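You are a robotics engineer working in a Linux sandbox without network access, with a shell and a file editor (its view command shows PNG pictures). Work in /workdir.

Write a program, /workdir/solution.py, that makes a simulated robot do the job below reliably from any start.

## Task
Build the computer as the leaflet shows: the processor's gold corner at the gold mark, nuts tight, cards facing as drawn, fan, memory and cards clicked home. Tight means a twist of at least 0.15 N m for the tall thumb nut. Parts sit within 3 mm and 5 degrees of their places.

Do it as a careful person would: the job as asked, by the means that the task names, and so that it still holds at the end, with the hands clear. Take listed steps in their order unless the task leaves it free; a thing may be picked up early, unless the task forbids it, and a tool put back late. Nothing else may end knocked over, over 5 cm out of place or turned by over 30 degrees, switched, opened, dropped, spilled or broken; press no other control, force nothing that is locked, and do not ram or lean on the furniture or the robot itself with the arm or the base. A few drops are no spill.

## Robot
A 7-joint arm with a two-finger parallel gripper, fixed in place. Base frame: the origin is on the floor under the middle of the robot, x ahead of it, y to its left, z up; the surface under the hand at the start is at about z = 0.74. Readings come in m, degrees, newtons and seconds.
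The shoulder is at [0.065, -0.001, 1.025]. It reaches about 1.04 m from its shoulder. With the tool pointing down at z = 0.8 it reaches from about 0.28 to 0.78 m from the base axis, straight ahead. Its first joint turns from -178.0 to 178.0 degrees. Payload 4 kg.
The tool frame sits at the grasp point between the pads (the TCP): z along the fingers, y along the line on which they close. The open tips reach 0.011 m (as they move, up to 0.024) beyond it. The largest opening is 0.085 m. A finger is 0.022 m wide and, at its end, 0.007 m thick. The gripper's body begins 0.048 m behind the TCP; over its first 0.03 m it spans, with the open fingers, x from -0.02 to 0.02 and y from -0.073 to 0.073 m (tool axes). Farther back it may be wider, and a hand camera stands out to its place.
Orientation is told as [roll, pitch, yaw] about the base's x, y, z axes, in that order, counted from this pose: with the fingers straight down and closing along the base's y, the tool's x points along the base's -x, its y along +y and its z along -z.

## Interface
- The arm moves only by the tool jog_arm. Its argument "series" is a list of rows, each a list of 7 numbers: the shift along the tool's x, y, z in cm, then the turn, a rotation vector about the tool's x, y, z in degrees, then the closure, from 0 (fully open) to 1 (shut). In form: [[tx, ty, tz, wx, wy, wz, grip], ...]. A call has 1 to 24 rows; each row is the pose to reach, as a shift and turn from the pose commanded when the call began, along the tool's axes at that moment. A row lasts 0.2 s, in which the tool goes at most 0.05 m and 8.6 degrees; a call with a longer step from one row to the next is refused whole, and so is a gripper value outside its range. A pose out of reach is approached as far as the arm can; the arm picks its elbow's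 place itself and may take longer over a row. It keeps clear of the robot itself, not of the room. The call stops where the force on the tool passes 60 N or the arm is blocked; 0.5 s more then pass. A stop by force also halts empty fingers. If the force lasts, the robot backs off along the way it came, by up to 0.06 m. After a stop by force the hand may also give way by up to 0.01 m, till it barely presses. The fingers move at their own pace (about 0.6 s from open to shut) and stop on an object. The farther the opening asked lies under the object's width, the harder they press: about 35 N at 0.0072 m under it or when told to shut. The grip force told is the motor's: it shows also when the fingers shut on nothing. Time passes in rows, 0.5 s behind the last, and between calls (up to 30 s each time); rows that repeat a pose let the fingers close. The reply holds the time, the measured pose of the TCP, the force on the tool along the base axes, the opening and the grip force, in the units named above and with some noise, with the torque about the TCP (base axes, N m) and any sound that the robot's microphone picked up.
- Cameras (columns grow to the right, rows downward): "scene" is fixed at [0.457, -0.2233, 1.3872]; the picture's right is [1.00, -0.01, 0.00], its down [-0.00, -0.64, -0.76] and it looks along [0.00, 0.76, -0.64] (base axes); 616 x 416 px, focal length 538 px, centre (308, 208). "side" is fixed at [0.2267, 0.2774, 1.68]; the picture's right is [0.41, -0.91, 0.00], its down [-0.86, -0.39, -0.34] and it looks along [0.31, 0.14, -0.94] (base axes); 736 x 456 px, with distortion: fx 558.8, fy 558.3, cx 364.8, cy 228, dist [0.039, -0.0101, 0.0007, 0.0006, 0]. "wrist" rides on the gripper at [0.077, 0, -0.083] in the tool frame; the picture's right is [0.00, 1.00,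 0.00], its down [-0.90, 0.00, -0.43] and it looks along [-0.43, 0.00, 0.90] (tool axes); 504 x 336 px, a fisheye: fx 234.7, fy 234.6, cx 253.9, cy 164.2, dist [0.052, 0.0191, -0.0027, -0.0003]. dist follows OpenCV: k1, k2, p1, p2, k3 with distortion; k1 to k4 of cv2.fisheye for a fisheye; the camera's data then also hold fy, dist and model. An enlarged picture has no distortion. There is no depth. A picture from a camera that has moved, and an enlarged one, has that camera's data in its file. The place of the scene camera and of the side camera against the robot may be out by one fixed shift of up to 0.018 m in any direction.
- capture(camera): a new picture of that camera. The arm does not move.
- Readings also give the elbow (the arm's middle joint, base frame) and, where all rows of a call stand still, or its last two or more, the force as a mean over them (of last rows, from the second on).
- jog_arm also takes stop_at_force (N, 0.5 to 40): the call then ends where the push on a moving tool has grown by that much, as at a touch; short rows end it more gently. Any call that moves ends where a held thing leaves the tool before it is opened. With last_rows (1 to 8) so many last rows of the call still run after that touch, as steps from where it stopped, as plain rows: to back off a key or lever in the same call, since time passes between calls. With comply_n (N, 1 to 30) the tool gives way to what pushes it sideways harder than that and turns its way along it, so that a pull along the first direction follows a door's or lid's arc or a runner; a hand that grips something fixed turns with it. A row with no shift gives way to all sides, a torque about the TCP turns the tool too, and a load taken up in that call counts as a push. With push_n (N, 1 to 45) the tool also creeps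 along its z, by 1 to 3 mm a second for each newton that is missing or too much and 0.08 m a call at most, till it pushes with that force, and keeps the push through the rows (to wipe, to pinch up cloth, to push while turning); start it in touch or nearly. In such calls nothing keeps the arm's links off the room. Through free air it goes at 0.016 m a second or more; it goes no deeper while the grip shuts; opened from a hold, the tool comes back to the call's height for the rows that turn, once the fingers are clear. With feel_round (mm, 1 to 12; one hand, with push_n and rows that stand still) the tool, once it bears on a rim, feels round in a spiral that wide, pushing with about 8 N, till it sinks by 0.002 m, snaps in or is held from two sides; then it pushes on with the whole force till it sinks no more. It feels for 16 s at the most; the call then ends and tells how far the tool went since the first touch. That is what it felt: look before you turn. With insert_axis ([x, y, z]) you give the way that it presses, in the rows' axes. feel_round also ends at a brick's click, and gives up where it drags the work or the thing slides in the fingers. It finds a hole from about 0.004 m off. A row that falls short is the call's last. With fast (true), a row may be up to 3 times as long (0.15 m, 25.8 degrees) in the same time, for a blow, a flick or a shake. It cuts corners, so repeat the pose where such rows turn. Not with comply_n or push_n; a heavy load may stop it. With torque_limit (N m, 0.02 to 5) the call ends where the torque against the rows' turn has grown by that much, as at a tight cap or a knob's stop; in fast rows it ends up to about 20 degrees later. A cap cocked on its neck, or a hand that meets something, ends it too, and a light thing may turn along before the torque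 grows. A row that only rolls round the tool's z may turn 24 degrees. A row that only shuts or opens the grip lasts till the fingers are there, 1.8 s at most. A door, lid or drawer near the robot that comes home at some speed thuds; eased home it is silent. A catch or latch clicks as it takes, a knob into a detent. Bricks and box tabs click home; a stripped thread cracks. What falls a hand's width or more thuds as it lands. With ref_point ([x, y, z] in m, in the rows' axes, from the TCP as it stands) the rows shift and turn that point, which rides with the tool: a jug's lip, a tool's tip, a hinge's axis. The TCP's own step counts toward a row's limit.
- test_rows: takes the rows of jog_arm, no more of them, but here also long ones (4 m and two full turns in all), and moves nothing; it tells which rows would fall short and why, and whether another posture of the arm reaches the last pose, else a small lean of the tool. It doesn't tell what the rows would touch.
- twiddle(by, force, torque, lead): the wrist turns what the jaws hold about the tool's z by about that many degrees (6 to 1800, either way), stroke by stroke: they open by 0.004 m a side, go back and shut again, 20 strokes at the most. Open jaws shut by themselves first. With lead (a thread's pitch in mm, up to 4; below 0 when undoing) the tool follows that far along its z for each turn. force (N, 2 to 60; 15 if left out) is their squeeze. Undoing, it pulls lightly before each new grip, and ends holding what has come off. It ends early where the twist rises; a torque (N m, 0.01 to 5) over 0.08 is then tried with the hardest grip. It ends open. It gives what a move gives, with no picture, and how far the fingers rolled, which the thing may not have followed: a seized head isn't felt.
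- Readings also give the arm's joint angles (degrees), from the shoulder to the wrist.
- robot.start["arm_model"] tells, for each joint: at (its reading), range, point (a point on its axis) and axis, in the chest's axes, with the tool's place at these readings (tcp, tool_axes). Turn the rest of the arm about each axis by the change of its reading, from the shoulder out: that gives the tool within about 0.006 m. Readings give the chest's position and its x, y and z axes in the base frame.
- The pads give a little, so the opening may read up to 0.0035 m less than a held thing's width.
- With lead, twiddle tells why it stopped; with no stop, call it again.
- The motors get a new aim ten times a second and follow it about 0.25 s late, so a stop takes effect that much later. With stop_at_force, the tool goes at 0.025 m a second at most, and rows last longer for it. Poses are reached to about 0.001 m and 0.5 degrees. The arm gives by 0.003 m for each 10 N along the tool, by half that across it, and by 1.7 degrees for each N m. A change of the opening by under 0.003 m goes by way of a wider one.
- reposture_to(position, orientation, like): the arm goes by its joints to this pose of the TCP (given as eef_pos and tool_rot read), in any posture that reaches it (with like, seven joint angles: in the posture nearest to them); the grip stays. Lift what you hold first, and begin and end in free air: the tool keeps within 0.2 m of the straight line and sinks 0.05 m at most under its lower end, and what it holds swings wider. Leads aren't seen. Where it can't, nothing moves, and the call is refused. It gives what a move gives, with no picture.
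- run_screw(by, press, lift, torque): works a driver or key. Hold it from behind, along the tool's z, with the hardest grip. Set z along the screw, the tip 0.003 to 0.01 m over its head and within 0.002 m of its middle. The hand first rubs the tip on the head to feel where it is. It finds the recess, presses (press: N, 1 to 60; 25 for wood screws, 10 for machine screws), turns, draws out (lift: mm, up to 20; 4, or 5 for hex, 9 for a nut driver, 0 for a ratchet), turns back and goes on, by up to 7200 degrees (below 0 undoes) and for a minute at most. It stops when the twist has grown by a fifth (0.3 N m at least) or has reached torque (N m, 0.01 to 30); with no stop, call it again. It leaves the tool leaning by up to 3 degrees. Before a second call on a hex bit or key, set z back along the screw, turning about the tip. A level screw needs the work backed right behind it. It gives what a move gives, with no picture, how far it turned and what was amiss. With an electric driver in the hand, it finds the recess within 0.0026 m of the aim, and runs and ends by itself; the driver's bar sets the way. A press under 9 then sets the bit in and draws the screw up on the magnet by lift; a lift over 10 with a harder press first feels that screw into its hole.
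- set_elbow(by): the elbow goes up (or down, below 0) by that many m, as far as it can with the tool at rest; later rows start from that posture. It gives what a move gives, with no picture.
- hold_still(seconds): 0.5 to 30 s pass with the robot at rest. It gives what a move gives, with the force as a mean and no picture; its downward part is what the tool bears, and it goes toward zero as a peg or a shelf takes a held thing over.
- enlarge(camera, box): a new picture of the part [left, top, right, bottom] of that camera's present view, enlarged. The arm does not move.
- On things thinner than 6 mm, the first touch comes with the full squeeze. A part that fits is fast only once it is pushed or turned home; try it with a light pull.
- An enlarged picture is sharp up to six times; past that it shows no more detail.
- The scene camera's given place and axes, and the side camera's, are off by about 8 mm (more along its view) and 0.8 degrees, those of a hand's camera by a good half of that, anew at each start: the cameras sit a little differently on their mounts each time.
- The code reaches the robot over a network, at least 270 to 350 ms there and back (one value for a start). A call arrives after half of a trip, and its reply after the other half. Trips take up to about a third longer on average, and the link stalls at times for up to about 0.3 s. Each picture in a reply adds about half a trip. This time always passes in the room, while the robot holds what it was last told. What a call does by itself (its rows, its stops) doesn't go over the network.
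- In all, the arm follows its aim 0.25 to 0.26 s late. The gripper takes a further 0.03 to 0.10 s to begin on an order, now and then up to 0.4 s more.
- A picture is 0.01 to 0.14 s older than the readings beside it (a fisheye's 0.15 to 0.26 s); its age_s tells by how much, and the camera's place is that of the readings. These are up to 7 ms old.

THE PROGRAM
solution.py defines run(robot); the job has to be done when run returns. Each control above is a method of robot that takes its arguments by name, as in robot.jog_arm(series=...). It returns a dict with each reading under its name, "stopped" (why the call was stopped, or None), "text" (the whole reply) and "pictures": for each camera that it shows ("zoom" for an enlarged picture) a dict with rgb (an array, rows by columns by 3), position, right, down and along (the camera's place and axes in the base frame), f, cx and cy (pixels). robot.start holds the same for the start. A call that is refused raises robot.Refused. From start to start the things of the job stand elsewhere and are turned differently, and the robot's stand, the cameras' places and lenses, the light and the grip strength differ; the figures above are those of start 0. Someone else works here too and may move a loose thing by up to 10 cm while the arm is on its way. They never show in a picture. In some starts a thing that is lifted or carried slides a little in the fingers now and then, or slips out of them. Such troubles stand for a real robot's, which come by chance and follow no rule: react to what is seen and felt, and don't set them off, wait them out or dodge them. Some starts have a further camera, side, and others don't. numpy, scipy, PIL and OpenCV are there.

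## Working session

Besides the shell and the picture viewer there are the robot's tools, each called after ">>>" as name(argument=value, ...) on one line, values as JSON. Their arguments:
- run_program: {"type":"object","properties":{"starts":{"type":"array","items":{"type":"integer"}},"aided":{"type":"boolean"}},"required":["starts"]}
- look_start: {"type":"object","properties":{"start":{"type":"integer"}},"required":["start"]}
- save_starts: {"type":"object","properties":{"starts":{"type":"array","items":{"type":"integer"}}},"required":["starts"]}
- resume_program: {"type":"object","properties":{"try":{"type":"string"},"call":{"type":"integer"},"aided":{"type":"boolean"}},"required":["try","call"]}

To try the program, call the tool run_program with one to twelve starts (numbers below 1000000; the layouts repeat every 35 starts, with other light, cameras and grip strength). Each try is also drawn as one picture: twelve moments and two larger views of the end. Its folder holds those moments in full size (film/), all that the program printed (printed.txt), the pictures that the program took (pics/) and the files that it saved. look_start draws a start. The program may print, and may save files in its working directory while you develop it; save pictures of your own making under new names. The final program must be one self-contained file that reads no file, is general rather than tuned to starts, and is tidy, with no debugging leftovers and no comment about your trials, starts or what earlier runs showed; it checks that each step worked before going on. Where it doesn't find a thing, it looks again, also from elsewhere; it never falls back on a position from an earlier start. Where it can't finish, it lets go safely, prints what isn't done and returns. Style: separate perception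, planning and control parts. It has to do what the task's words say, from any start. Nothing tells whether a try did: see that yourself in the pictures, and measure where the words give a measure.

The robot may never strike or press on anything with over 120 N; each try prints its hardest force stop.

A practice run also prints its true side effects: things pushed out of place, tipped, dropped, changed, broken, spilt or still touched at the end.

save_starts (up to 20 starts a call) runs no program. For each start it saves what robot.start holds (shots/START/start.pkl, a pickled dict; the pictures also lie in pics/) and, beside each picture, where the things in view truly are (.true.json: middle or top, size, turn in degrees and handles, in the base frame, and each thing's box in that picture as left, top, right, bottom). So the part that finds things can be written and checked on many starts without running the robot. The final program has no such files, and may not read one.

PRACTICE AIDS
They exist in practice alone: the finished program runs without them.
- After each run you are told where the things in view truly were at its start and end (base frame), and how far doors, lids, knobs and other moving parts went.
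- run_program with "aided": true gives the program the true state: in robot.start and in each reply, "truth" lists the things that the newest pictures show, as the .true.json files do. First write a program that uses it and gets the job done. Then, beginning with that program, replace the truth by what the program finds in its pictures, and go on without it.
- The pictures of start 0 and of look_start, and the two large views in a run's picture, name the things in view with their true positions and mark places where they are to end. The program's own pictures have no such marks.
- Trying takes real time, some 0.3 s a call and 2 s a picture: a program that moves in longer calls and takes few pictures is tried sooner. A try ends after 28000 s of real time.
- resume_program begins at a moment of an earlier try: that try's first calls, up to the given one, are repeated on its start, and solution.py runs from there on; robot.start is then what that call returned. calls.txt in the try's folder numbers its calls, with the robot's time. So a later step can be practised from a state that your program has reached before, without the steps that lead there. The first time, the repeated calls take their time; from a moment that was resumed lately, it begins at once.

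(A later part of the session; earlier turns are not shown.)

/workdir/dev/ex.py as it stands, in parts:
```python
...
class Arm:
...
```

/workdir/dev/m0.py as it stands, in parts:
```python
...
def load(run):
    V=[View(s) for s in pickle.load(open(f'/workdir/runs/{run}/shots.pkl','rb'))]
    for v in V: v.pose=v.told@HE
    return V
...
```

```bash
cd /workdir; d=$(ls -d runs/* | tail -1); echo $d; cat $d/printed.txt | sed 's/  */ /g'
```

```text
runs/008_start0
[0. 0. 0. 0. 0. 0.] n1 h0 {} err [ 0.21 -0.21 -0.1 -0.1 -0. -0. ] [56.0, 54.8, 30.4, 59.4, -25.6, 71.6, 105.9]
[0. 0. 0. 0. 0. 0.] n1 h0 {} err [ 0.28 -0.28 -0.2 -0.1 -0. -0. ] [56.0, 54.8, 30.4, 59.4, -25.6, 71.6, 105.9]
[0. 0. 0. 0. 0. 0.] n1 h0 {} err [ 0.28 -0.28 -0.2 -0.1 -0. -0. ] [56.0, 54.8, 30.4, 59.4, -25.6, 71.6, 105.9]
[0. 0. 0. 0. 0. 0.] n1 h0 {} err [ 0.28 -0.28 -0.2 -0.1 -0. -0. ] [56.0, 54.8, 30.4, 59.4, -25.6, 71.6, 105.9]
hold err [ 0.28 -0.28 -0.2 -0.1 -0. -0. ] [56.0, 54.8, 30.4, 59.4, -25.6, 71.6, 105.9]
hold err [ 0.28 -0.28 -0.2 -0.1 -0. -0. ] [56.0, 54.8, 30.4, 59.4, -25.6, 71.6, 105.9]
[0.5 0. 0. 0. 0. 0. ] n1 h0 {} err [ 0.56 -1.06 1.1 -0.1 -0. -0. ] [56.1, 54.8, 30.3, 59.7, -25.6, 71.3, 105.9]
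[0.5 0. 0. 0. 0. 0. ] n1 h0 {} err [-0.37 -1.63 0.6 -0.1 -0. -0. ] [56.1, 54.7, 30.3, 59.9, -25.5, 71.2, 106.0]
[0.5 0. 0. 0. 0. 0. ] n1 h0 {} err [-0.66 -1.56 0.9 -0.1 -0. -0. ] [56.1, 54.7, 30.3, 59.9, -25.5, 71.3, 105.9]
[0.5 0. 0. 0. 0. 0. ] n1 h0 {} err [-1.15 -1.7 2. -0.1 -0. -0. ] [56.1, 54.8, 30.3, 59.9, -25.5, 71.1, 106.0]
[0.5 0. 0. 0. 0. 0. ] n1 h0 {} err [-1.72 -1.63 2. -0.1 -0. -0. ] [56.1, 54.8, 30.3, 59.9, -25.5, 71.1, 106.0]
[-0.5 -0. -0. 0. 0. 0. ] n1 h0 {} err [-1.22 -1.63 2. -0.1 -0. -0. ] [56.1, 54.8, 30.3, 59.9, -25.5, 71.1, 106.0]
[-0.5 -0. -0. 0. 0. 0. ] n1 h0 {} err [-0.72 -1.63 2. -0.1 -0. -0. ] [56.1, 54.8, 30.3, 59.9, -25.5, 71.1, 106.0]
[-0.5 -0. -0. 0. 0. 0. ] n1 h0 {} err [-0.86 -0.7 1.8 -0.1 -0. -0. ] [56.0, 54.9, 30.2, 59.7, -25.5, 71.3, 106.0]
[-0.5 -0. -0. 0. 0. 0. ] n1 h0 {} err [-1.91 -0.7 2.01 -0.1 -0. -0. ] [55.8, 54.9, 30.2, 59.7, -25.5, 71.2, 106.1]
[-0.5 -0. -0. 0. 0. 0. ] n1 h0 {} err [-1.27 -0.7 2.01 -0.1 -0. -0. ] [55.8, 54.9, 30.2, 59.7, -25.5, 71.2, 106.1]
[0. 0.5 0. 0. 0. 0. ] n1 h0 {} err [-1.27 -1.2 2.01 -0.1 -0. -0. ] [55.8, 54.9, 30.2, 59.7, -25.5, 71.2, 106.1]
[0. 0.5 0. 0. 0. 0. ] n1 h0 {} err [-1.27 -1.7 2.11 -0.1 -0. -0. ] [55.8, 54.9, 30.2, 59.7, -25.5, 71.2, 106.1]
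[0. 0.5 0. 0. 0. 0. ] n1 h0 {} err [-2.33 -1.56 0.61 -0.2 0. -0. ] [55.7, 54.9, 30.2, 59.4, -25.5, 71.5, 106.1]
[0. 0.5 0. 0. 0. 0. ] n1 h0 {} err [-1.12 -1.43 1.1 -0.1 -0. -0. ] [55.7, 55.0, 30.2, 59.2, -25.5, 71.6, 105.9]
[0. 0.5 0. 0. 0. 0. ] n1 h0 {} err [-1.27 -1.93 1. -0.1 -0. -0. ] [55.7, 55.0, 30.2, 59.2, -25.5, 71.6, 105.9]
[-0. -0.5 -0. 0. 0. 0. ] n1 h0 {} err [-1.27 -1.43 1. -0.1 -0. -0. ] [55.7, 55.0, 30.2, 59.2, -25.5, 71.6, 105.9]
[-0. -0.5 -0. 0. 0. 0. ] n1 h0 {} err [-1.27 -0.93 1. -0.1 -0. -0. ] [55.7, 55.0, 30.2, 59.2, -25.5, 71.6, 105.9]
[-0. -0.5 -0. 0. 0. 0. ] n1 h0 {} err [-1.27 -0.57 -0.1 -0.1 -0. -0. ] [55.7, 54.9, 30.2, 59.1, -25.4, 71.7, 105.9]
[-0. -0.5 -0. 0. 0. 0. ] n1 h0 {} err [-0.49 -0.42 1.1 -0.1 -0. -0. ] [55.8, 54.9, 30.2, 59.4, -25.4, 71.5, 105.9]
[-0. -0.5 -0. 0. 0. 0. ] n1 h0 {} err [-1.2 -0.63 0.61 -0.1 -0. -0. ] [55.8, 54.8, 30.1, 59.6, -25.4, 71.4, 106.0]
[0. 0. 0.5 0. 0. 0. ] n1 h0 {} err [-0.36 -1.62 1.1 -0.1 -0. -0. ] [55.9, 54.8, 30.1, 59.9, -25.4, 71.2, 106.0]
[0. 0. 0.5 0. 0. 0. ] n1 h0 {} err [-1.26 -0.55 2.81 -0.1 -0. -0. ] [55.8, 55.0, 30.0, 59.7, -25.4, 71.1, 106.0]
[0. 0. 0.5 0. 0. 0. ] n1 h0 {} err [-0.42 -1.26 1.7 -0.1 -0. -0. ] [55.9, 54.9, 30.0, 60.0, -25.4, 70.9, 106.0]
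[0. 0. 0.5 0. 0. 0. ] n1 h0 {} err [-0.27 -1.26 2.4 -0.1 -0. -0. ] [55.9, 54.9, 30.0, 60.0, -25.4, 70.8, 106.0]
[0. 0. 0.5 0. 0. 0. ] n1 h0 {} err [-0.27 -1.26 1.9 -0.1 -0. -0. ] [55.9, 54.9, 30.0, 60.0, -25.4, 70.8, 106.0]
[-0. -0. -0.5 0. 0. 0. ] n1 h0 {} err [-0.28 -1.27 1.3 -0.1 -0. -0. ] [55.9, 54.9, 30.0, 60.0, -25.4, 70.9, 106.0]
[-0. -0. -0.5 0. 0. 0. ] n1 h0 {} err [-0.21 -1.34 1.8 -0.1 -0. -0. ] [55.9, 54.9, 30.0, 60.0, -25.4, 71.0, 106.0]
[-0. -0. -0.5 0. 0. 0. ] n1 h0 {} err [-0.42 -0.84 2.4 -0.1 -0. -0. ] [55.8, 54.9, 30.0, 59.8, -25.4, 71.1, 105.9]
[-0. -0. -0.5 0. 0. 0. ] n1 h0 {} err [-0.63 -0.63 1.2 -0.2 0. -0. ] [55.8, 54.8, 30.0, 59.7, -25.3, 71.2, 105.9]
[-0. -0. -0.5 0. 0. 0. ] n1 h0 {} err [-0.63 -0.63 2. -0.1 -0. -0. ] [55.8, 54.8, 30.0, 59.7, -25.3, 71.2, 105.9]
[0. 0. 5. 0. 0. 0.] n5 h0 {} err [-1.96 -0.83 1.91 -0.1 -0. -0. ] [55.6, 55.1, 29.8, 60.0, -25.4, 70.6, 106.1]
[0. 0. 5. 0. 0. 0.] n5 h0 {} err [-0.39 -0.4 1.8 -0.1 -0. -0. ] [55.7, 55.5, 29.6, 60.1, -25.4, 70.1, 106.0]
[0. 0. 5. 0. 0. 0.] n5 h0 {} err [ 0.69 -0.75 1.7 -0.1 -0. -0. ] [55.8, 55.7, 29.4, 60.6, -25.4, 69.4, 106.0]
[ 0. 0. -5. 0. 0. 0.] n5 h0 {} err [-0.1 -1.11 2.2 -0.1 -0. -0. ] [55.7, 55.3, 29.4, 60.6, -25.2, 69.7, 106.0]
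[ 0. 0. -5. 0. 0. 0.] n5 h0 {} err [ 0.37 -0.49 1.2 -0.1 -0. -0. ] [55.7, 55.0, 29.4, 60.0, -25.0, 70.6, 105.7]
[ 0. 0. -5. 0. 0. 0.] n5 h0 {} err [ 0.15 -0.84 2.6 -0.1 -0. -0. ] [55.7, 54.8, 29.4, 59.8, -24.9, 71.0, 105.6]
[0. 0. 5. 0. 0. 0.] n5 h0 {'stop_at_force': 5} err [-0.55 -1.68 1.4 -0.1 -0. -0. ] [55.6, 54.9, 29.3, 60.2, -24.9, 70.5, 105.8]
[0. 0. 5. 0. 0. 0.] n5 h0 {'stop_at_force': 5} err [-0.74 -1.46 2.11 -0.1 -0. -0. ] [55.6, 55.3, 29.1, 60.5, -24.9, 69.8, 105.8]
[0. 0. 5. 0. 0. 0.] n5 h0 {'stop_at_force': 5} err [-0.66 -1.81 1.51 -0.1 -0. -0. ] [55.5, 55.5, 28.9, 61.0, -25.0, 69.1, 106.0]
[ 0. 0. -5. 0. 0. 0.] n1 h6 {} err [-0.11 -1.39 1.9 -0.1 -0. -0. ] [55.5, 55.2, 28.9, 60.5, -24.8, 69.7, 105.7]
[ 0. 0. -5. 0. 0. 0.] n1 h6 {} err [-0.48 -1.47 2.6 -0.1 -0. -0. ] [55.5, 54.9, 28.9, 60.3, -24.6, 70.2, 105.6]
[ 0. 0. -5. 0. 0. 0.] n1 h6 {} err [ 0.43 -0.99 3.7 -0.1 -0. -0. ] [56.0, 54.9, 30.2, 59.9, -25.6, 71.0, 106.0]
[0. 0. 0. 0. 0. 0.3] n1 h0 {} err [ 0.43 -0.85 2.3 -0.1 -0. -0.3 ] [56.0, 54.9, 30.2, 59.8, -25.5, 71.2, 106.0]
[0. 0. 0. 0. 0. 0.3] n1 h0 {} err [ 0.43 -0.85 3.1 -0.1 0. -0.1 ] [56.1, 55.0, 30.3, 59.9, -25.6, 71.1, 105.5]
[0. 0. 0. 0. 0. 0.3] n1 h0 {} err [-0.56 -0.13 2. -0.2 -0. -0.4 ] [55.9, 55.0, 30.3, 59.6, -25.6, 71.3, 105.5]
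[0. 0. 0. 0. 0. 0.3] n1 h0 {} err [-0.42 -0.28 2.2 -0.1 0. -0.2 ] [56.0, 55.0, 30.4, 59.6, -25.7, 71.3, 105.1]
[ 0. 0. 0. 0. 0. -0.3] n1 h0 {} err [-0.21 -0.21 1.5 -0.1 0. -0.4 ] [55.9, 54.9, 30.3, 59.5, -25.5, 71.4, 105.5]
[ 0. 0. 0. 0. 0. -0.3] n1 h0 {} err [-0.14 -1.13 1.4 -0.2 -0. -0.1 ] [56.0, 54.8, 30.2, 59.8, -25.5, 71.2, 105.5]
[ 0. 0. 0. 0. 0. -0.3] n1 h0 {} err [-0.92 -0.77 1.7 -0.1 -0. -0.3 ] [55.8, 54.9, 30.1, 59.6, -25.4, 71.3, 106.0]
[ 0. 0. 0. 0. 0. -0.3] n1 h0 {} err [-0.56 -0.7 1.3 -0.1 -0. -0. ] [55.9, 54.8, 30.1, 59.6, -25.4, 71.3, 105.9]
[0. 0. 0. 0. 0.3 0. ] n1 h0 {} err [-0.64 -0.77 1.5 -0.1 -0.3 -0. ] [55.9, 54.8, 30.1, 59.6, -25.4, 71.3, 105.9]
[0. 0. 0. 0. 0.3 0. ] n1 h0 {} err [-1.98 -0.55 1.51 -0.1 0.1 -0. ] [55.2, 54.8, 29.7, 59.6, -25.8, 71.4, 106.5]
[0. 0. 0. 0. 0.3 0. ] n1 h0 {} err [-1.34 -0.63 1.61 -0.1 -0.2 -0. ] [55.3, 54.8, 29.7, 59.6, -25.8, 71.4, 106.4]
[0. 0. 0. 0. 0.3 0. ] n1 h0 {} err [-0.71 -1.41 1.6 -0.1 0.2 -0.5 ] [54.8, 54.6, 29.2, 59.8, -26.0, 71.4, 107.2]
[ 0. 0. 0. 0. -0.3 0. ] n1 h0 {} err [-0.43 -1.69 1.7 -0.1 -0.1 -0.5 ] [55.3, 54.6, 29.5, 59.9, -25.7, 71.2, 106.9]
[ 0. 0. 0. 0. -0.3 0. ] n1 h0 {} err [-0.78 -1.9 1.21 -0.2 0.3 -0.5 ] [55.1, 54.5, 29.4, 60.0, -25.8, 71.2, 107.0]
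[ 0. 0. 0. 0. -0.3 0. ] n1 h0 {} err [ 0.07 -1.2 2.4 -0.2 -0.1 -0.5 ] [55.7, 54.7, 29.7, 59.9, -25.4, 71.1, 106.4]
[ 0. 0. 0. 0. -0.3 0. ] n1 h0 {} err [ 0.14 -1.41 1.2 -0.2 0.2 -0.4 ] [55.7, 54.7, 29.7, 59.9, -25.3, 71.2, 106.4]
```

```bash
cd /workdir; cat > solution.py <<'E'
import sys; sys.path.insert(0,'/workdir/dev')
from ex import *
np.set_printoptions(precision=2,suppress=True,linewidth=200)
def run(robot):
    a=Arm(robot); rng=np.random.default_rng(0)
    p,R=a.p.copy(),a.R.copy(); log=[]
    def step(d,n=1,hold=0,tag='',**kw):
        nonlocal p
        d=np.array(d,float); p=p+d/1000; l=R.T@d
        rows=[list(l/10*k/n)+[0,0,0,0] for k in range(1,n+1)]
        a.rows(rows+[rows[-1]]*hold,**kw); log.append((tag,d,p*1000,a.p*1000,a.r['tool_rot'])); print(tag,d,p*1000,a.p*1000,(a.p-p)*1000,a.r['tool_rot'])
    step([0,0,0]); step([150,-50,-100],n=6); step([0,0,0]); step([0,0,0])
    for i in range(16): step([.25,0,0],tag='x')
    for i in range(12): step([0,0,-3],n=3,tag='z')
    for i in range(12): step([0,0,3],n=1,hold=3,tag='zh')
    for i in range(8): step([0,0,-3],n=10,tag='zs')
    for i in range(8): step([0,0,10*(-1)**i],n=1,tag='zb')
    for i in range(40): step(rng.uniform(-3,3,3),tag='r')
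    pickle.dump(log,open('log.pkl','wb'))
E
```

```text
(no output)
```

>>> run_program(starts=[0])

```text
start 0: the program ran to its end; ended at 131 s after 100 calls; force stops 0; side effects: none; picture: runs/009_start0/film.png
truly, at the start (base frame, m): main board middle [0.517, 0.429, 0.769], turned -45.0 degrees; processor middle [0.358, 0.377, 0.764], turned -41.0 degrees; heat sink middle [0.378, 0.702, 0.765], turned -157.0 degrees; tall thumb nut middle [0.376, 0.566, 0.772], turned 18.0 degrees; tall thumb nut middle [0.362, 0.522, 0.772], turned -45.0 degrees; tall thumb nut middle [0.446, 0.644, 0.772], turned 76.0 degrees; tall thumb nut middle [0.43, 0.576, 0.772], turned 142.0 degrees; orange fan middle [0.419, 0.311, 0.758], turned -40.0 degrees; memory module middle [0.666, 0.371, 0.767], turned -45.0 degrees; memory module middle [0.692, 0.345, 0.767], turned -45.0 degrees; memory module middle [0.718, 0.319, 0.767], turned -45.0 degrees; memory module middle [0.744, 0.293, 0.767], turned -45.0 degrees; red graphics card middle [0.635, 0.269, 0.78], turned -45.0 degrees; blue flash drive middle [0.566, 0.167, 0.773], turned -45.0 degrees; yellow sound card middle [0.586, 0.234, 0.774], turned -45.0 degrees; purple radio card middle [0.504, 0.226, 0.77], turned -45.0 degrees
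truly, at the end (base frame, m): main board middle [0.517, 0.429, 0.769], turned -45.0 degrees; processor middle [0.358, 0.377, 0.764], turned -41.0 degrees; heat sink middle [0.378, 0.702, 0.765], turned -157.0 degrees; tall thumb nut middle [0.376, 0.566, 0.772], turned 18.0 degrees; tall thumb nut middle [0.362, 0.522, 0.772], turned -45.0 degrees; tall thumb nut middle [0.446, 0.644, 0.772], turned 76.0 degrees; tall thumb nut middle [0.43, 0.576, 0.772], turned 142.0 degrees; orange fan middle [0.419, 0.311, 0.758], turned -40.0 degrees; memory module middle [0.666, 0.371, 0.767], turned -45.0 degrees; memory module middle [0.692, 0.345, 0.767], turned -45.0 degrees; memory module middle [0.718, 0.319, 0.767], turned -45.0 degrees; memory module middle [0.744, 0.293, 0.767], turned -45.0 degrees; red graphics card middle [0.635, 0.269, 0.78], turned -45.0 degrees; blue flash drive middle [0.566, 0.167, 0.773], turned -45.0 degrees; yellow sound card middle [0.586, 0.234, 0.774], turned -45.0 degrees; purple radio card middle [0.504, 0.226, 0.77], turned -45.0 degrees
] [340.92 376.37 911.36] [340.6 376.9 911.5] [-0.32  0.53  0.14] [0.0, 0.0, 0.0]
r [-2.5   2.    1.72] [338.42 378.36 913.09] [337.7 378.7 913.2] [-0.72  0.34  0.11] [0.0, 0.0, 0.1]
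r [-1.56  2.26 -2.65] [336.86 380.62 910.44] [335.5 380.9 910.8] [-1.36  0.28  0.36] [0.0, 0.0, 0.1]
r [-0.98 -2.1  -0.3 ] [335.88 378.52 910.14] [333.9 378.6 910.3] [-1.98  0.08  0.16] [0.0, 0.0, 0.0]
r [ 1.78 -1.62 -2.69] [337.65 376.91 907.45] [335.7 376.8 907.1] [-1.95 -0.11 -0.35] [0.0, 0.0, 0.0]
r [-0.57 -1.81 -2.46] [337.08 375.1  905.  ] [334.7 375.8 905. ] [-2.38  0.7   0.  ] [0.0, 0.0, 0.1]
r [ 0.48 -1.21  1.03] [337.56 373.89 906.03] [335.7 373.7 905.1] [-1.86 -0.19 -0.93] [0.0, 0.0, 0.0]
r [-1.8   2.65 -0.81] [335.76 376.54 905.22] [333.6 376.7 904.4] [-2.16  0.16 -0.82] [0.0, 0.0, 0.1]
r [-2.37  0.77  2.56] [333.39 377.32 907.78] [332.4 376.2 907.7] [-0.99 -1.12 -0.08] [0.0, 0.0, 0.1]
r [-0.36  2.73 -0.  ] [333.04 380.05 907.78] [332.5 380.8 907.9] [-0.54  0.75  0.12] [0.0, 0.0, 0.1]
r [-0.45  0.72  2.97] [332.59 380.77 910.75] [332.2 380.3 910.6] [-0.39 -0.47 -0.15] [0.0, 0.0, 0.1]
r [ 2.69 -0.24  1.55] [335.28 380.53 912.3 ] [334.5 380.4 911.6] [-0.78 -0.13 -0.7 ] [0.0, 0.0, 0.0]
r [-0.02  0.18  1.71] [335.27 380.7  914.01] [335.4 381.2 913.6] [ 0.13  0.5  -0.41] [0.0, 0.0, 0.0]
r [-0.51  1.41  1.27] [334.75 382.11 915.28] [334.  382.1 914.9] [-0.75 -0.01 -0.38] [0.0, 0.0, 0.1]
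r [ 2.59 -2.31  1.37] [337.35 379.8  916.65] [336.5 379.3 916.6] [-0.85 -0.5  -0.05] [0.0, 0.0, 0.1]
r [ 2.56  2.81 -2.91] [339.91 382.61 913.74] [338.9 383.3 912.4] [-1.01  0.69 -1.34] [0.0, 0.0, 0.1]
r [2.18 2.89 2.74] [342.09 385.5  916.48] [340.6 386.  915.2] [-1.49  0.5  -1.28] [0.0, 0.0, 0.1]
r [-2.11  2.84  2.34] [339.99 388.33 918.82] [338.6 389.6 918.4] [-1.39  1.27 -0.42] [0.0, 0.0, 0.1]
r [ 1.93 -0.12 -1.61] [341.92 388.21 917.22] [341.  388.3 916.1] [-0.92  0.09 -1.12] [0.0, 0.0, 0.0]
r [ 1.81  2.54 -1.4 ] [343.73 390.75 915.82] [341.6 390.5 915.1] [-2.13 -0.25 -0.72] [0.0, 0.0, 0.0]
r [ 0.23 -0.34  2.59] [343.96 390.41 918.4 ] [343.  390.6 918.8] [-0.96  0.19  0.4 ] [0.1, 0.0, 0.0]
r [-2.76  1.39  0.69] [341.21 391.8  919.09] [339.7 391.6 919.2] [-1.51 -0.2   0.11] [0.0, 0.0, 0.1]
r [-2.83  1.32 -2.9 ] [338.38 393.12 916.18] [336.9 392.8 915.2] [-1.48 -0.32 -0.98] [0.0, 0.0, 0.1]
r [1.55 0.08 2.57] [339.93 393.19 918.76] [338.3 392.7 917.7] [-1.63 -0.49 -1.06] [0.0, 0.0, 0.0]
r [-2.6   2.05 -2.6 ] [337.32 395.24 916.16] [334.7 395.1 915. ] [-2.62 -0.14 -1.16] [-0.1, 0.0, 0.1]
```

```bash
cd /workdir; d=$(ls -d runs/* | tail -1); echo $d; cat $d/printed.txt | sed 's/  */ /g' | head -80; python3 -c "
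import pickle,numpy as np
L=pickle.load(open('$d/log.pkl','rb'))
for t in ('x','z','zh','zs','zb','r'):
    e=np.array([l[3]-l[2] for l in L if l[0]==t]); print(t,e.mean(0).round(2),e.std(0).round(2))
"
```

```text
runs/009_start0
 [0. 0. 0.] [ 181. 422.6 1036.5] [ 181.1 422.6 1036.6] [0.1 0. 0.1] [0.0, 0.0, 0.0]
 [ 150. -50. -100.] [331. 372.6 936.5] [330.2 373.4 937.2] [-0.8 0.8 0.7] [0.0, 0.1, 0.0]
 [0. 0. 0.] [331. 372.6 936.5] [330. 373.5 937.4] [-1. 0.9 0.9] [0.0, 0.0, 0.0]
 [0. 0. 0.] [331. 372.6 936.5] [330. 373.5 937.3] [-1. 0.9 0.8] [0.0, 0.0, 0.0]
x [0.25 0. 0. ] [331.25 372.6 936.5 ] [330.9 373.6 937.4] [-0.35 1. 0.9 ] [0.0, 0.0, 0.1]
x [0.25 0. 0. ] [331.5 372.6 936.5] [330.9 373.6 937.4] [-0.6 1. 0.9] [0.0, 0.0, 0.1]
x [0.25 0. 0. ] [331.75 372.6 936.5 ] [330.8 372.5 936.1] [-0.95 -0.1 -0.4 ] [0.0, 0.0, 0.0]
x [0.25 0. 0. ] [332. 372.6 936.5] [330.7 372.6 936.3] [-1.3 0. -0.2] [0.0, 0.0, 0.1]
x [0.25 0. 0. ] [332.25 372.6 936.5 ] [331.9 371.7 936.2] [-0.35 -0.9 -0.3 ] [0.0, 0.0, 0.0]
x [0.25 0. 0. ] [332.5 372.6 936.5] [331.8 371.7 936. ] [-0.7 -0.9 -0.5] [0.0, 0.0, 0.1]
x [0.25 0. 0. ] [332.75 372.6 936.5 ] [332.7 371.7 936.2] [-0.05 -0.9 -0.3 ] [0.0, 0.0, 0.0]
x [0.25 0. 0. ] [333. 372.6 936.5] [332.6 371.7 936.2] [-0.4 -0.9 -0.3] [0.0, 0.0, 0.1]
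x [0.25 0. 0. ] [333.25 372.6 936.5 ] [332.6 371.7 936.2] [-0.65 -0.9 -0.3 ] [0.0, 0.0, 0.1]
x [0.25 0. 0. ] [333.5 372.6 936.5] [332.6 371.7 936.2] [-0.9 -0.9 -0.3] [0.0, 0.0, 0.1]
x [0.25 0. 0. ] [333.75 372.6 936.5 ] [333.8 371.6 936.5] [ 0.05 -1. 0. ] [0.0, 0.0, 0.0]
x [0.25 0. 0. ] [334. 372.6 936.5] [333.7 371.6 936.5] [-0.3 -1. 0. ] [0.0, 0.0, 0.1]
x [0.25 0. 0. ] [334.25 372.6 936.5 ] [333.7 371.6 936.5] [-0.55 -1. 0. ] [0.0, 0.0, 0.1]
x [0.25 0. 0. ] [334.5 372.6 936.5] [333.7 371.6 936.5] [-0.8 -1. 0. ] [0.0, 0.0, 0.1]
x [0.25 0. 0. ] [334.75 372.6 936.5 ] [333.9 371.8 937.3] [-0.85 -0.8 0.8 ] [0.0, 0.0, 0.1]
x [0.25 0. 0. ] [335. 372.6 936.5] [334.8 371.6 937.4] [-0.2 -1. 0.9] [0.0, 0.0, 0.0]
z [ 0. 0. -3.] [335. 372.6 933.5] [335.2 372.1 933.7] [ 0.2 -0.5 0.2] [-0.1, 0.1, 0.0]
z [ 0. 0. -3.] [335. 372.6 930.5] [335.3 372.4 931.6] [ 0.3 -0.2 1.1] [0.0, 0.0, 0.1]
z [ 0. 0. -3.] [335. 372.6 927.5] [334.5 372.8 928.1] [-0.5 0.2 0.6] [0.0, 0.0, 0.1]
z [ 0. 0. -3.] [335. 372.6 924.5] [334.7 373. 925.7] [-0.3 0.4 1.2] [0.0, 0.0, 0.0]
z [ 0. 0. -3.] [335. 372.6 921.5] [333.3 372.8 922.2] [-1.7 0.2 0.7] [0.0, 0.0, 0.1]
z [ 0. 0. -3.] [335. 372.6 918.5] [333.6 371.6 918.2] [-1.4 -1. -0.3] [0.0, 0.0, 0.0]
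z [ 0. 0. -3.] [335. 372.6 915.5] [333.8 371.7 915.8] [-1.2 -0.9 0.3] [0.0, 0.0, 0.0]
z [ 0. 0. -3.] [335. 372.6 912.5] [333.9 371.8 912.4] [-1.1 -0.8 -0.1] [0.0, 0.0, 0.1]
z [ 0. 0. -3.] [335. 372.6 909.5] [333.9 373. 910.3] [-1.1 0.4 0.8] [0.0, 0.0, 0.1]
z [ 0. 0. -3.] [335. 372.6 906.5] [334.1 373. 907.2] [-0.9 0.4 0.7] [0.0, 0.0, 0.0]
z [ 0. 0. -3.] [335. 372.6 903.5] [334.1 371.9 904.2] [-0.9 -0.7 0.7] [0.0, 0.0, 0.0]
z [ 0. 0. -3.] [335. 372.6 900.5] [334.1 372.1 900.8] [-0.9 -0.5 0.3] [0.0, 0.0, 0.0]
zh [0. 0. 3.] [335. 372.6 903.5] [334.5 371.4 903.3] [-0.5 -1.2 -0.2] [0.0, 0.0, 0.0]
zh [0. 0. 3.] [335. 372.6 906.5] [334.4 372.5 906.2] [-0.6 -0.1 -0.3] [0.0, 0.0, 0.1]
zh [0. 0. 3.] [335. 372.6 909.5] [334.5 372.2 909.7] [-0.5 -0.4 0.2] [0.0, 0.0, 0.1]
zh [0. 0. 3.] [335. 372.6 912.5] [334.3 372.1 912.5] [-0.7 -0.5 0. ] [0.0, 0.0, 0.0]
zh [0. 0. 3.] [335. 372.6 915.5] [334.3 372.3 915.5] [-0.7 -0.3 0. ] [0.0, 0.0, 0.0]
zh [0. 0. 3.] [335. 372.6 918.5] [334.5 372.2 918.4] [-0.5 -0.4 -0.1] [0.0, 0.0, 0.0]
zh [0. 0. 3.] [335. 372.6 921.5] [335.3 372.1 920.9] [ 0.3 -0.5 -0.6] [0.0, 0.0, 0.0]
zh [0. 0. 3.] [335. 372.6 924.5] [333.7 371.9 924.1] [-1.3 -0.7 -0.4] [0.0, 0.0, 0.0]
zh [0. 0. 3.] [335. 372.6 927.5] [333.6 372. 927.1] [-1.4 -0.6 -0.4] [0.0, 0.0, 0.0]
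zh [0. 0. 3.] [335. 372.6 930.5] [334.8 371.7 930.4] [-0.2 -0.9 -0.1] [0.0, 0.0, 0.1]
zh [0. 0. 3.] [335. 372.6 933.5] [333.8 372.6 933.5] [-1.2 0. 0. ] [0.0, 0.0, 0.0]
zh [0. 0. 3.] [335. 372.6 936.5] [333.4 371.5 937.5] [-1.6 -1.1 1. ] [0.0, 0.0, 0.0]
zs [ 0. 0. -3.] [335. 372.6 933.5] [334.1 372.1 933.4] [-0.9 -0.5 -0.1] [0.0, 0.0, 0.1]
zs [ 0. 0. -3.] [335. 372.6 930.5] [334.8 372.2 930.1] [-0.2 -0.4 -0.4] [0.0, 0.0, 0.0]
zs [ 0. 0. -3.] [335. 372.6 927.5] [334.1 372.2 927.6] [-0.9 -0.4 0.1] [0.0, 0.0, 0.0]
zs [ 0. 0. -3.] [335. 372.6 924.5] [334.2 372.3 924.6] [-0.8 -0.3 0.1] [0.0, 0.0, 0.0]
zs [ 0. 0. -3.] [335. 372.6 921.5] [334.2 372.4 922.4] [-0.8 -0.2 0.9] [0.0, 0.0, 0.1]
zs [ 0. 0. -3.] [335. 372.6 918.5] [334.1 372.4 919.1] [-0.9 -0.2 0.6] [0.0, 0.0, 0.1]
zs [ 0. 0. -3.] [335. 372.6 915.5] [334.2 372.1 914.7] [-0.8 -0.5 -0.8] [0.0, 0.0, 0.1]
zs [ 0. 0. -3.] [335. 372.6 912.5] [335.1 372.1 912.5] [ 0.1 -0.5 0. ] [0.0, 0.0, 0.0]
zb [ 0. 0. 10.] [335. 372.6 922.5] [333.9 373.1 923.8] [-1.1 0.5 1.3] [0.0, 0.0, 0.1]
zb [ 0. 0. -10.] [335. 372.6 912.5] [333.9 371. 913.7] [-1.1 -1.6 1.2] [0.0, 0.0, 0.0]
zb [ 0. 0. 10.] [335. 372.6 922.5] [335.3 372.2 923.8] [ 0.3 -0.4 1.3] [0.0, 0.0, 0.0]
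zb [ 0. 0. -10.] [335. 372.6 912.5] [335.1 372.4 913.4] [ 0.1 -0.2 0.9] [0.0, 0.0, 0.0]
zb [ 0. 0. 10.] [335. 372.6 922.5] [335. 372.5 922.8] [ 0. -0.1 0.3] [0.0, 0.0, 0.1]
zb [ 0. 0. -10.] [335. 372.6 912.5] [336.2 371. 912.3] [ 1.2 -1.6 -0.2] [0.0, 0.1, 0.1]
zb [ 0. 0. 10.] [335. 372.6 922.5] [334.7 371.8 923.1] [-0.3 -0.8 0.6] [0.0, 0.0, 0.1]
zb [ 0. 0. -10.] [335. 372.6 912.5] [333.8 371.7 912.3] [-1.2 -0.9 -0.2] [0.0, 0.0, 0.1]
r [ 0.82 -1.38 -2.75] [335.82 371.22 909.75] [335.1 370.6 910.4] [-0.72 -0.62 0.65] [0.0, 0.0, 0.1]
r [-2.9 1.88 2.48] [332.92 373.1 912.22] [330.9 371.8 913. ] [-2.02 -1.3 0.78] [0.0, 0.0, 0.0]
r [0.64 1.38 0.26] [333.56 374.48 912.48] [331.2 374.7 912.8] [-2.36 0.22 0.32] [0.0, 0.0, 0.1]
r [ 2.61 1.9 -2.98] [336.17 376.37 909.5 ] [333.9 375.8 909.5] [-2.27 -0.57 -0. ] [0.0, 0.0, 0.0]
r [ 2.14 -2.8 1.38] [338.32 373.57 910.88] [337.3 373.6 911.1] [-1.02 0.03 0.22] [0.0, 0.0, 0.1]
r [-1.95 2.18 0.25] [336.37 375.75 911.13] [334.6 374.8 911.5] [-1.77 -0.95 0.37] [0.0, 0.0, 0.0]
r [-1.2 -0.46 -2.83] [335.17 375.29 908.3 ] [334. 374.4 908.3] [-1.17 -0.89 0. ] [0.0, 0.0, 0.1]
r [-2.25 1.02 0.88] [332.91 376.31 909.18] [331.9 375.2 909.5] [-1.01 -1.11 0.32] [0.0, 0.0, 0.1]
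r [ 0.69 -0.7 2.98] [333.61 375.61 912.16] [331.9 374.4 912.9] [-1.71 -1.21 0.74] [0.0, 0.0, 0.1]
r [2.89 1.11 0.9 ] [336.49 376.73 913.07] [336.4 375.4 913.1] [-0.09 -1.33 0.03] [0.0, 0.0, 0.0]
r [ 1.13 -0.67 -2.19] [337.62 376.06 910.88] [337.6 374.2 911.1] [-0.02 -1.86 0.22] [0.0, 0.0, 0.0]
r [ 1.33 0.15 -1.14] [338.95 376.21 909.74] [338.5 375.7 909.9] [-0.45 -0.51 0.16] [0.0, 0.0, 0.0]
r [-0.08 2.34 2.6 ] [338.87 378.55 912.34] [338.6 378.1 913.4] [-0.27 -0.45 1.06] [0.0, 0.0, 0.1]
r [-0.85 0.43 -1.07] [338.01 378.98 911.27] [337.1 378.9 911.5] [-0.91 -0.08 0.23] [0.0, 0.0, 0.1]
r [ 0.57 -0.97 -0.65] [338.58 378.01 910.62] [337.3 377.8 910.3] [-1.28 -0.21 -0.32] [0.0, 0.0, 0.0]
r [ 2.34 -1.64 0.74] [340.92 376.37 911.36] [340.6 376.9 911.5] [-0.32 0.53 0.14] [0.0, 0.0, 0.0]
r [-2.5 2. 1.72] [338.42 378.36 913.09] [337.7 378.7 913.2] [-0.72 0.34 0.11] [0.0, 0.0, 0.1]
r [-1.56 2.26 -2.65] [336.86 380.62 910.44] [335.5 380.9 910.8] [-1.36 0.28 0.36] [0.0, 0.0, 0.1]
r [-0.98 -2.1 -0.3 ] [335.88 378.52 910.14] [333.9 378.6 910.3] [-1.98 0.08 0.16] [0.0, 0.0, 0.0]
r [ 1.78 -1.62 -2.69] [337.65 376.91 907.45] [335.7 376.8 907.1] [-1.95 -0.11 -0.35] [0.0, 0.0, 0.0]
x [-0.56 -0.58  0.06] [0.35 0.67 0.49]
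z [-0.79 -0.25  0.52] [0.58 0.52 0.43]
zh [-0.74 -0.56 -0.07] [0.52 0.35 0.39]
zs [-0.65 -0.37  0.05] [0.36 0.12 0.5 ]
zb [-0.26 -0.64  0.65] [0.79 0.69 0.59]
r [-1.23 -0.22 -0.14] [0.71 0.65 0.6 ]
```

```bash
cd /workdir; ls; ls dev runs; cat dev/ex.py; cat solution.py
```

```text
dev
mont.py
pics
runs
shots
solution.py
start0
v
dev:
__pycache__
ba.py
cal0.npy
ex.py
geo.py
he0.npy
m0.py
show.py
t1.py
t2.py
t3.py
t4.py
t5.py

runs:
003_start0
004_start0
005_start0
006_start0
007_start0
008_start0
009_start0
import numpy as np, pickle, time, os, sys, cv2
from scipy.spatial.transform import Rotation as Rot
R0=np.diag([-1.,1,-1])
def pose(r): return np.array(r['eef_pos']), Rot.from_euler('xyz',r['tool_rot'],degrees=True).as_matrix()@R0
def rz(a): return Rot.from_euler('z',a,degrees=True).as_matrix()
def ry(a): return Rot.from_euler('y',a,degrees=True).as_matrix()
def rx(a): return Rot.from_euler('x',a,degrees=True).as_matrix()
def down(yaw): return rz(yaw)@R0
CAMP=np.array([0.077,0,-0.083]); CAMR=np.array([[0,1,0],[-0.9028,0,-0.43],[-0.43,0,0.9028]]).T
def fish(pc):
    r=np.hypot(pc[...,0],pc[...,1]); th=np.arctan2(r,pc[...,2]); d=th*(1+.052*th**2+.0191*th**4-.0027*th**6-.0003*th**8)
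    return np.stack([253.9+234.7*d*pc[...,0]/(r+1e-12),164.2+234.6*d*pc[...,1]/(r+1e-12)],-1)
class Arm:
    def __init__(s,robot):
        s.robot=robot; s.upd(robot.start); s.g=0 if s.r['opening']>0.08 else 1; s.shots=[]; s.v=True
    def upd(s,r):
        s.r=r; s.p,s.R=pose(r); s.q=r['joint angles']; return r
    def rows(s,rows,**kw):
        r=s.upd(s.robot.jog_arm(series=[[float(x) for x in r] for r in rows],**kw)); s.g=rows[-1][6]; return r
    def say(s,tag=''):
        r=s.r
        extra=[l for l in r['text'].split('\n') if l.split(':')[0] not in ('time_s','eef_pos','tool_rot','force','ft_torque','opening','gripper_force','joint angles','elbow','chest position','chest axes','truth') and not l.startswith('joints allow')]
        print(tag,'t',r['time_s'],np.round(s.loc(s.p)*1000,1) if hasattr(s,'c') else s.p,r['tool_rot'],'F',np.round(s.Rb.T@r['force'],1),'T',np.round(s.Rb.T@r['ft_torque'],2),'op',r['opening'],r['gripper_force'],extra)
    def turn(s,dyaw):
        while abs(dyaw)>1:
            d=np.clip(dyaw,-400,400); n=int(abs(d)/22)+1
            s.rows([[0,0,0,0,0,-d*k/n,s.g] for k in range(1,n+1)]); dyaw-=d
    def go(s,p,R,g=None,step=0.04,hold=0,**kw):
        if g is not None: s.g=g
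        w=Rot.from_matrix(s.R.T@R).as_rotvec(degrees=True)
        if abs(w[2])>30:
            dy=-w[2]; q7=s.q[6]+dy
            daz=np.degrees(np.arctan2(p[1],p[0])-np.arctan2(s.p[1],s.p[0]))
            if q7-daz>180: dy-=360
            if q7-daz<-180: dy+=360
            s.turn(dy); w=Rot.from_matrix(s.R.T@R).as_rotvec(degrees=True)
        d=s.R.T@(np.array(p)-s.p)
        n=min(24-hold,int(max(np.linalg.norm(d)/step,np.linalg.norm(w)/8,0))+1)
        rows=[list(d*100*k/n)+list(w*k/n)+[s.g] for k in range(1,n+1)]
        return s.rows(rows+[rows[-1]]*hold,**kw)
    def fine(s,p,R,tol=0.00025,**kw):
        out=[]
        for i in range(5):
            s.go(p,R,**kw)
            e=s.p-p; w=Rot.from_matrix(R.T@s.R).as_rotvec(degrees=True); out.append((np.round(e*1000,1).tolist(),np.round(w,2).tolist()))
            if np.linalg.norm(e)<tol and np.linalg.norm(w)<.2: break
        if s.v: print('  fine',out)
    def frame(s,c,yaw): s.c=np.array(c); s.yaw=yaw; s.Rb=rz(yaw)
    def W(s,x,y,z): return s.c+s.Rb@np.array([x,y,z])/1000
    def loc(s,p): return s.Rb.T@(p-s.c)
    def O(s,phi,tilt=0,roll=0): return down(s.yaw+phi)@ry(tilt)@rx(roll)
    def zoom(s,target,radius,tag=''):
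        C=s.p+s.R@CAMP; Rc=s.R@CAMR
        pc=Rc.T@(target-C); u=fish(pc); rad=max(30,234.7*np.arctan(radius/np.linalg.norm(pc)))
        box=[int(np.clip(u[0]-rad,0,480)),int(np.clip(u[1]-rad,0,310)),int(np.clip(u[0]+rad,20,504)),int(np.clip(u[1]+rad,20,336))]
        r=s.robot.enlarge(camera='wrist',box=box); pic=r['pictures']['zoom']
        pic=dict(pic,tag=tag,p=s.p,R=s.R,opening=s.r['opening'],truth=r.get('truth'),box=box); s.shots.append(pic); return pic
    def ext(s,cam,target,radius,tag=''):
        c=s.robot.start['pictures'][cam] if cam in s.robot.start.get('pictures',{}) else s.robot.capture(camera=cam)['pictures'][cam]
        pc=np.array([c['right'],c['down'],c['along']])@(target-c['position']); u=pc[:2]/pc[2]*c['f']+[c['cx'],c['cy']]; rad=c['f']*radius/pc[2]
        h,w=c['rgb'].shape[:2]
        box=[int(max(0,u[0]-rad*1.4)),int(max(0,u[1]-rad)),int(min(w,u[0]+rad*1.4)),int(min(h,u[1]+rad))]
        pic=s.robot.enlarge(camera=cam,box=box)['pictures']['zoom']; s.shots.append(dict(pic,tag=tag,cam=cam)); return pic
    def view(s,target,dist,R,radius,tag='',off=-12):
        d=R@CAMR@np.array([0,np.sin(np.radians(off)),np.cos(np.radians(off))])
        s.go(target-d*dist-R@CAMP,R,hold=2); return s.zoom(target,radius,tag)
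    def save(s): pickle.dump(s.shots,open('shots.pkl','wb'))
import sys; sys.path.insert(0,'/workdir/dev')
from ex import *
np.set_printoptions(precision=2,suppress=True,linewidth=200)
def run(robot):
    a=Arm(robot); rng=np.random.default_rng(0)
    p,R=a.p.copy(),a.R.copy(); log=[]
    def step(d,n=1,hold=0,tag='',**kw):
        nonlocal p
        d=np.array(d,float); p=p+d/1000; l=R.T@d
        rows=[list(l/10*k/n)+[0,0,0,0] for k in range(1,n+1)]
        a.rows(rows+[rows[-1]]*hold,**kw); log.append((tag,d,p*1000,a.p*1000,a.r['tool_rot'])); print(tag,d,p*1000,a.p*1000,(a.p-p)*1000,a.r['tool_rot'])
    step([0,0,0]); step([150,-50,-100],n=6); step([0,0,0]); step([0,0,0])
    for i in range(16): step([.25,0,0],tag='x')
    for i in range(12): step([0,0,-3],n=3,tag='z')
    for i in range(12): step([0,0,3],n=1,hold=3,tag='zh')
    for i in range(8): step([0,0,-3],n=10,tag='zs')
    for i in range(8): step([0,0,10*(-1)**i],n=1,tag='zb')
    for i in range(40): step(rng.uniform(-3,3,3),tag='r')
    pickle.dump(log,open('log.pkl','wb'))
```

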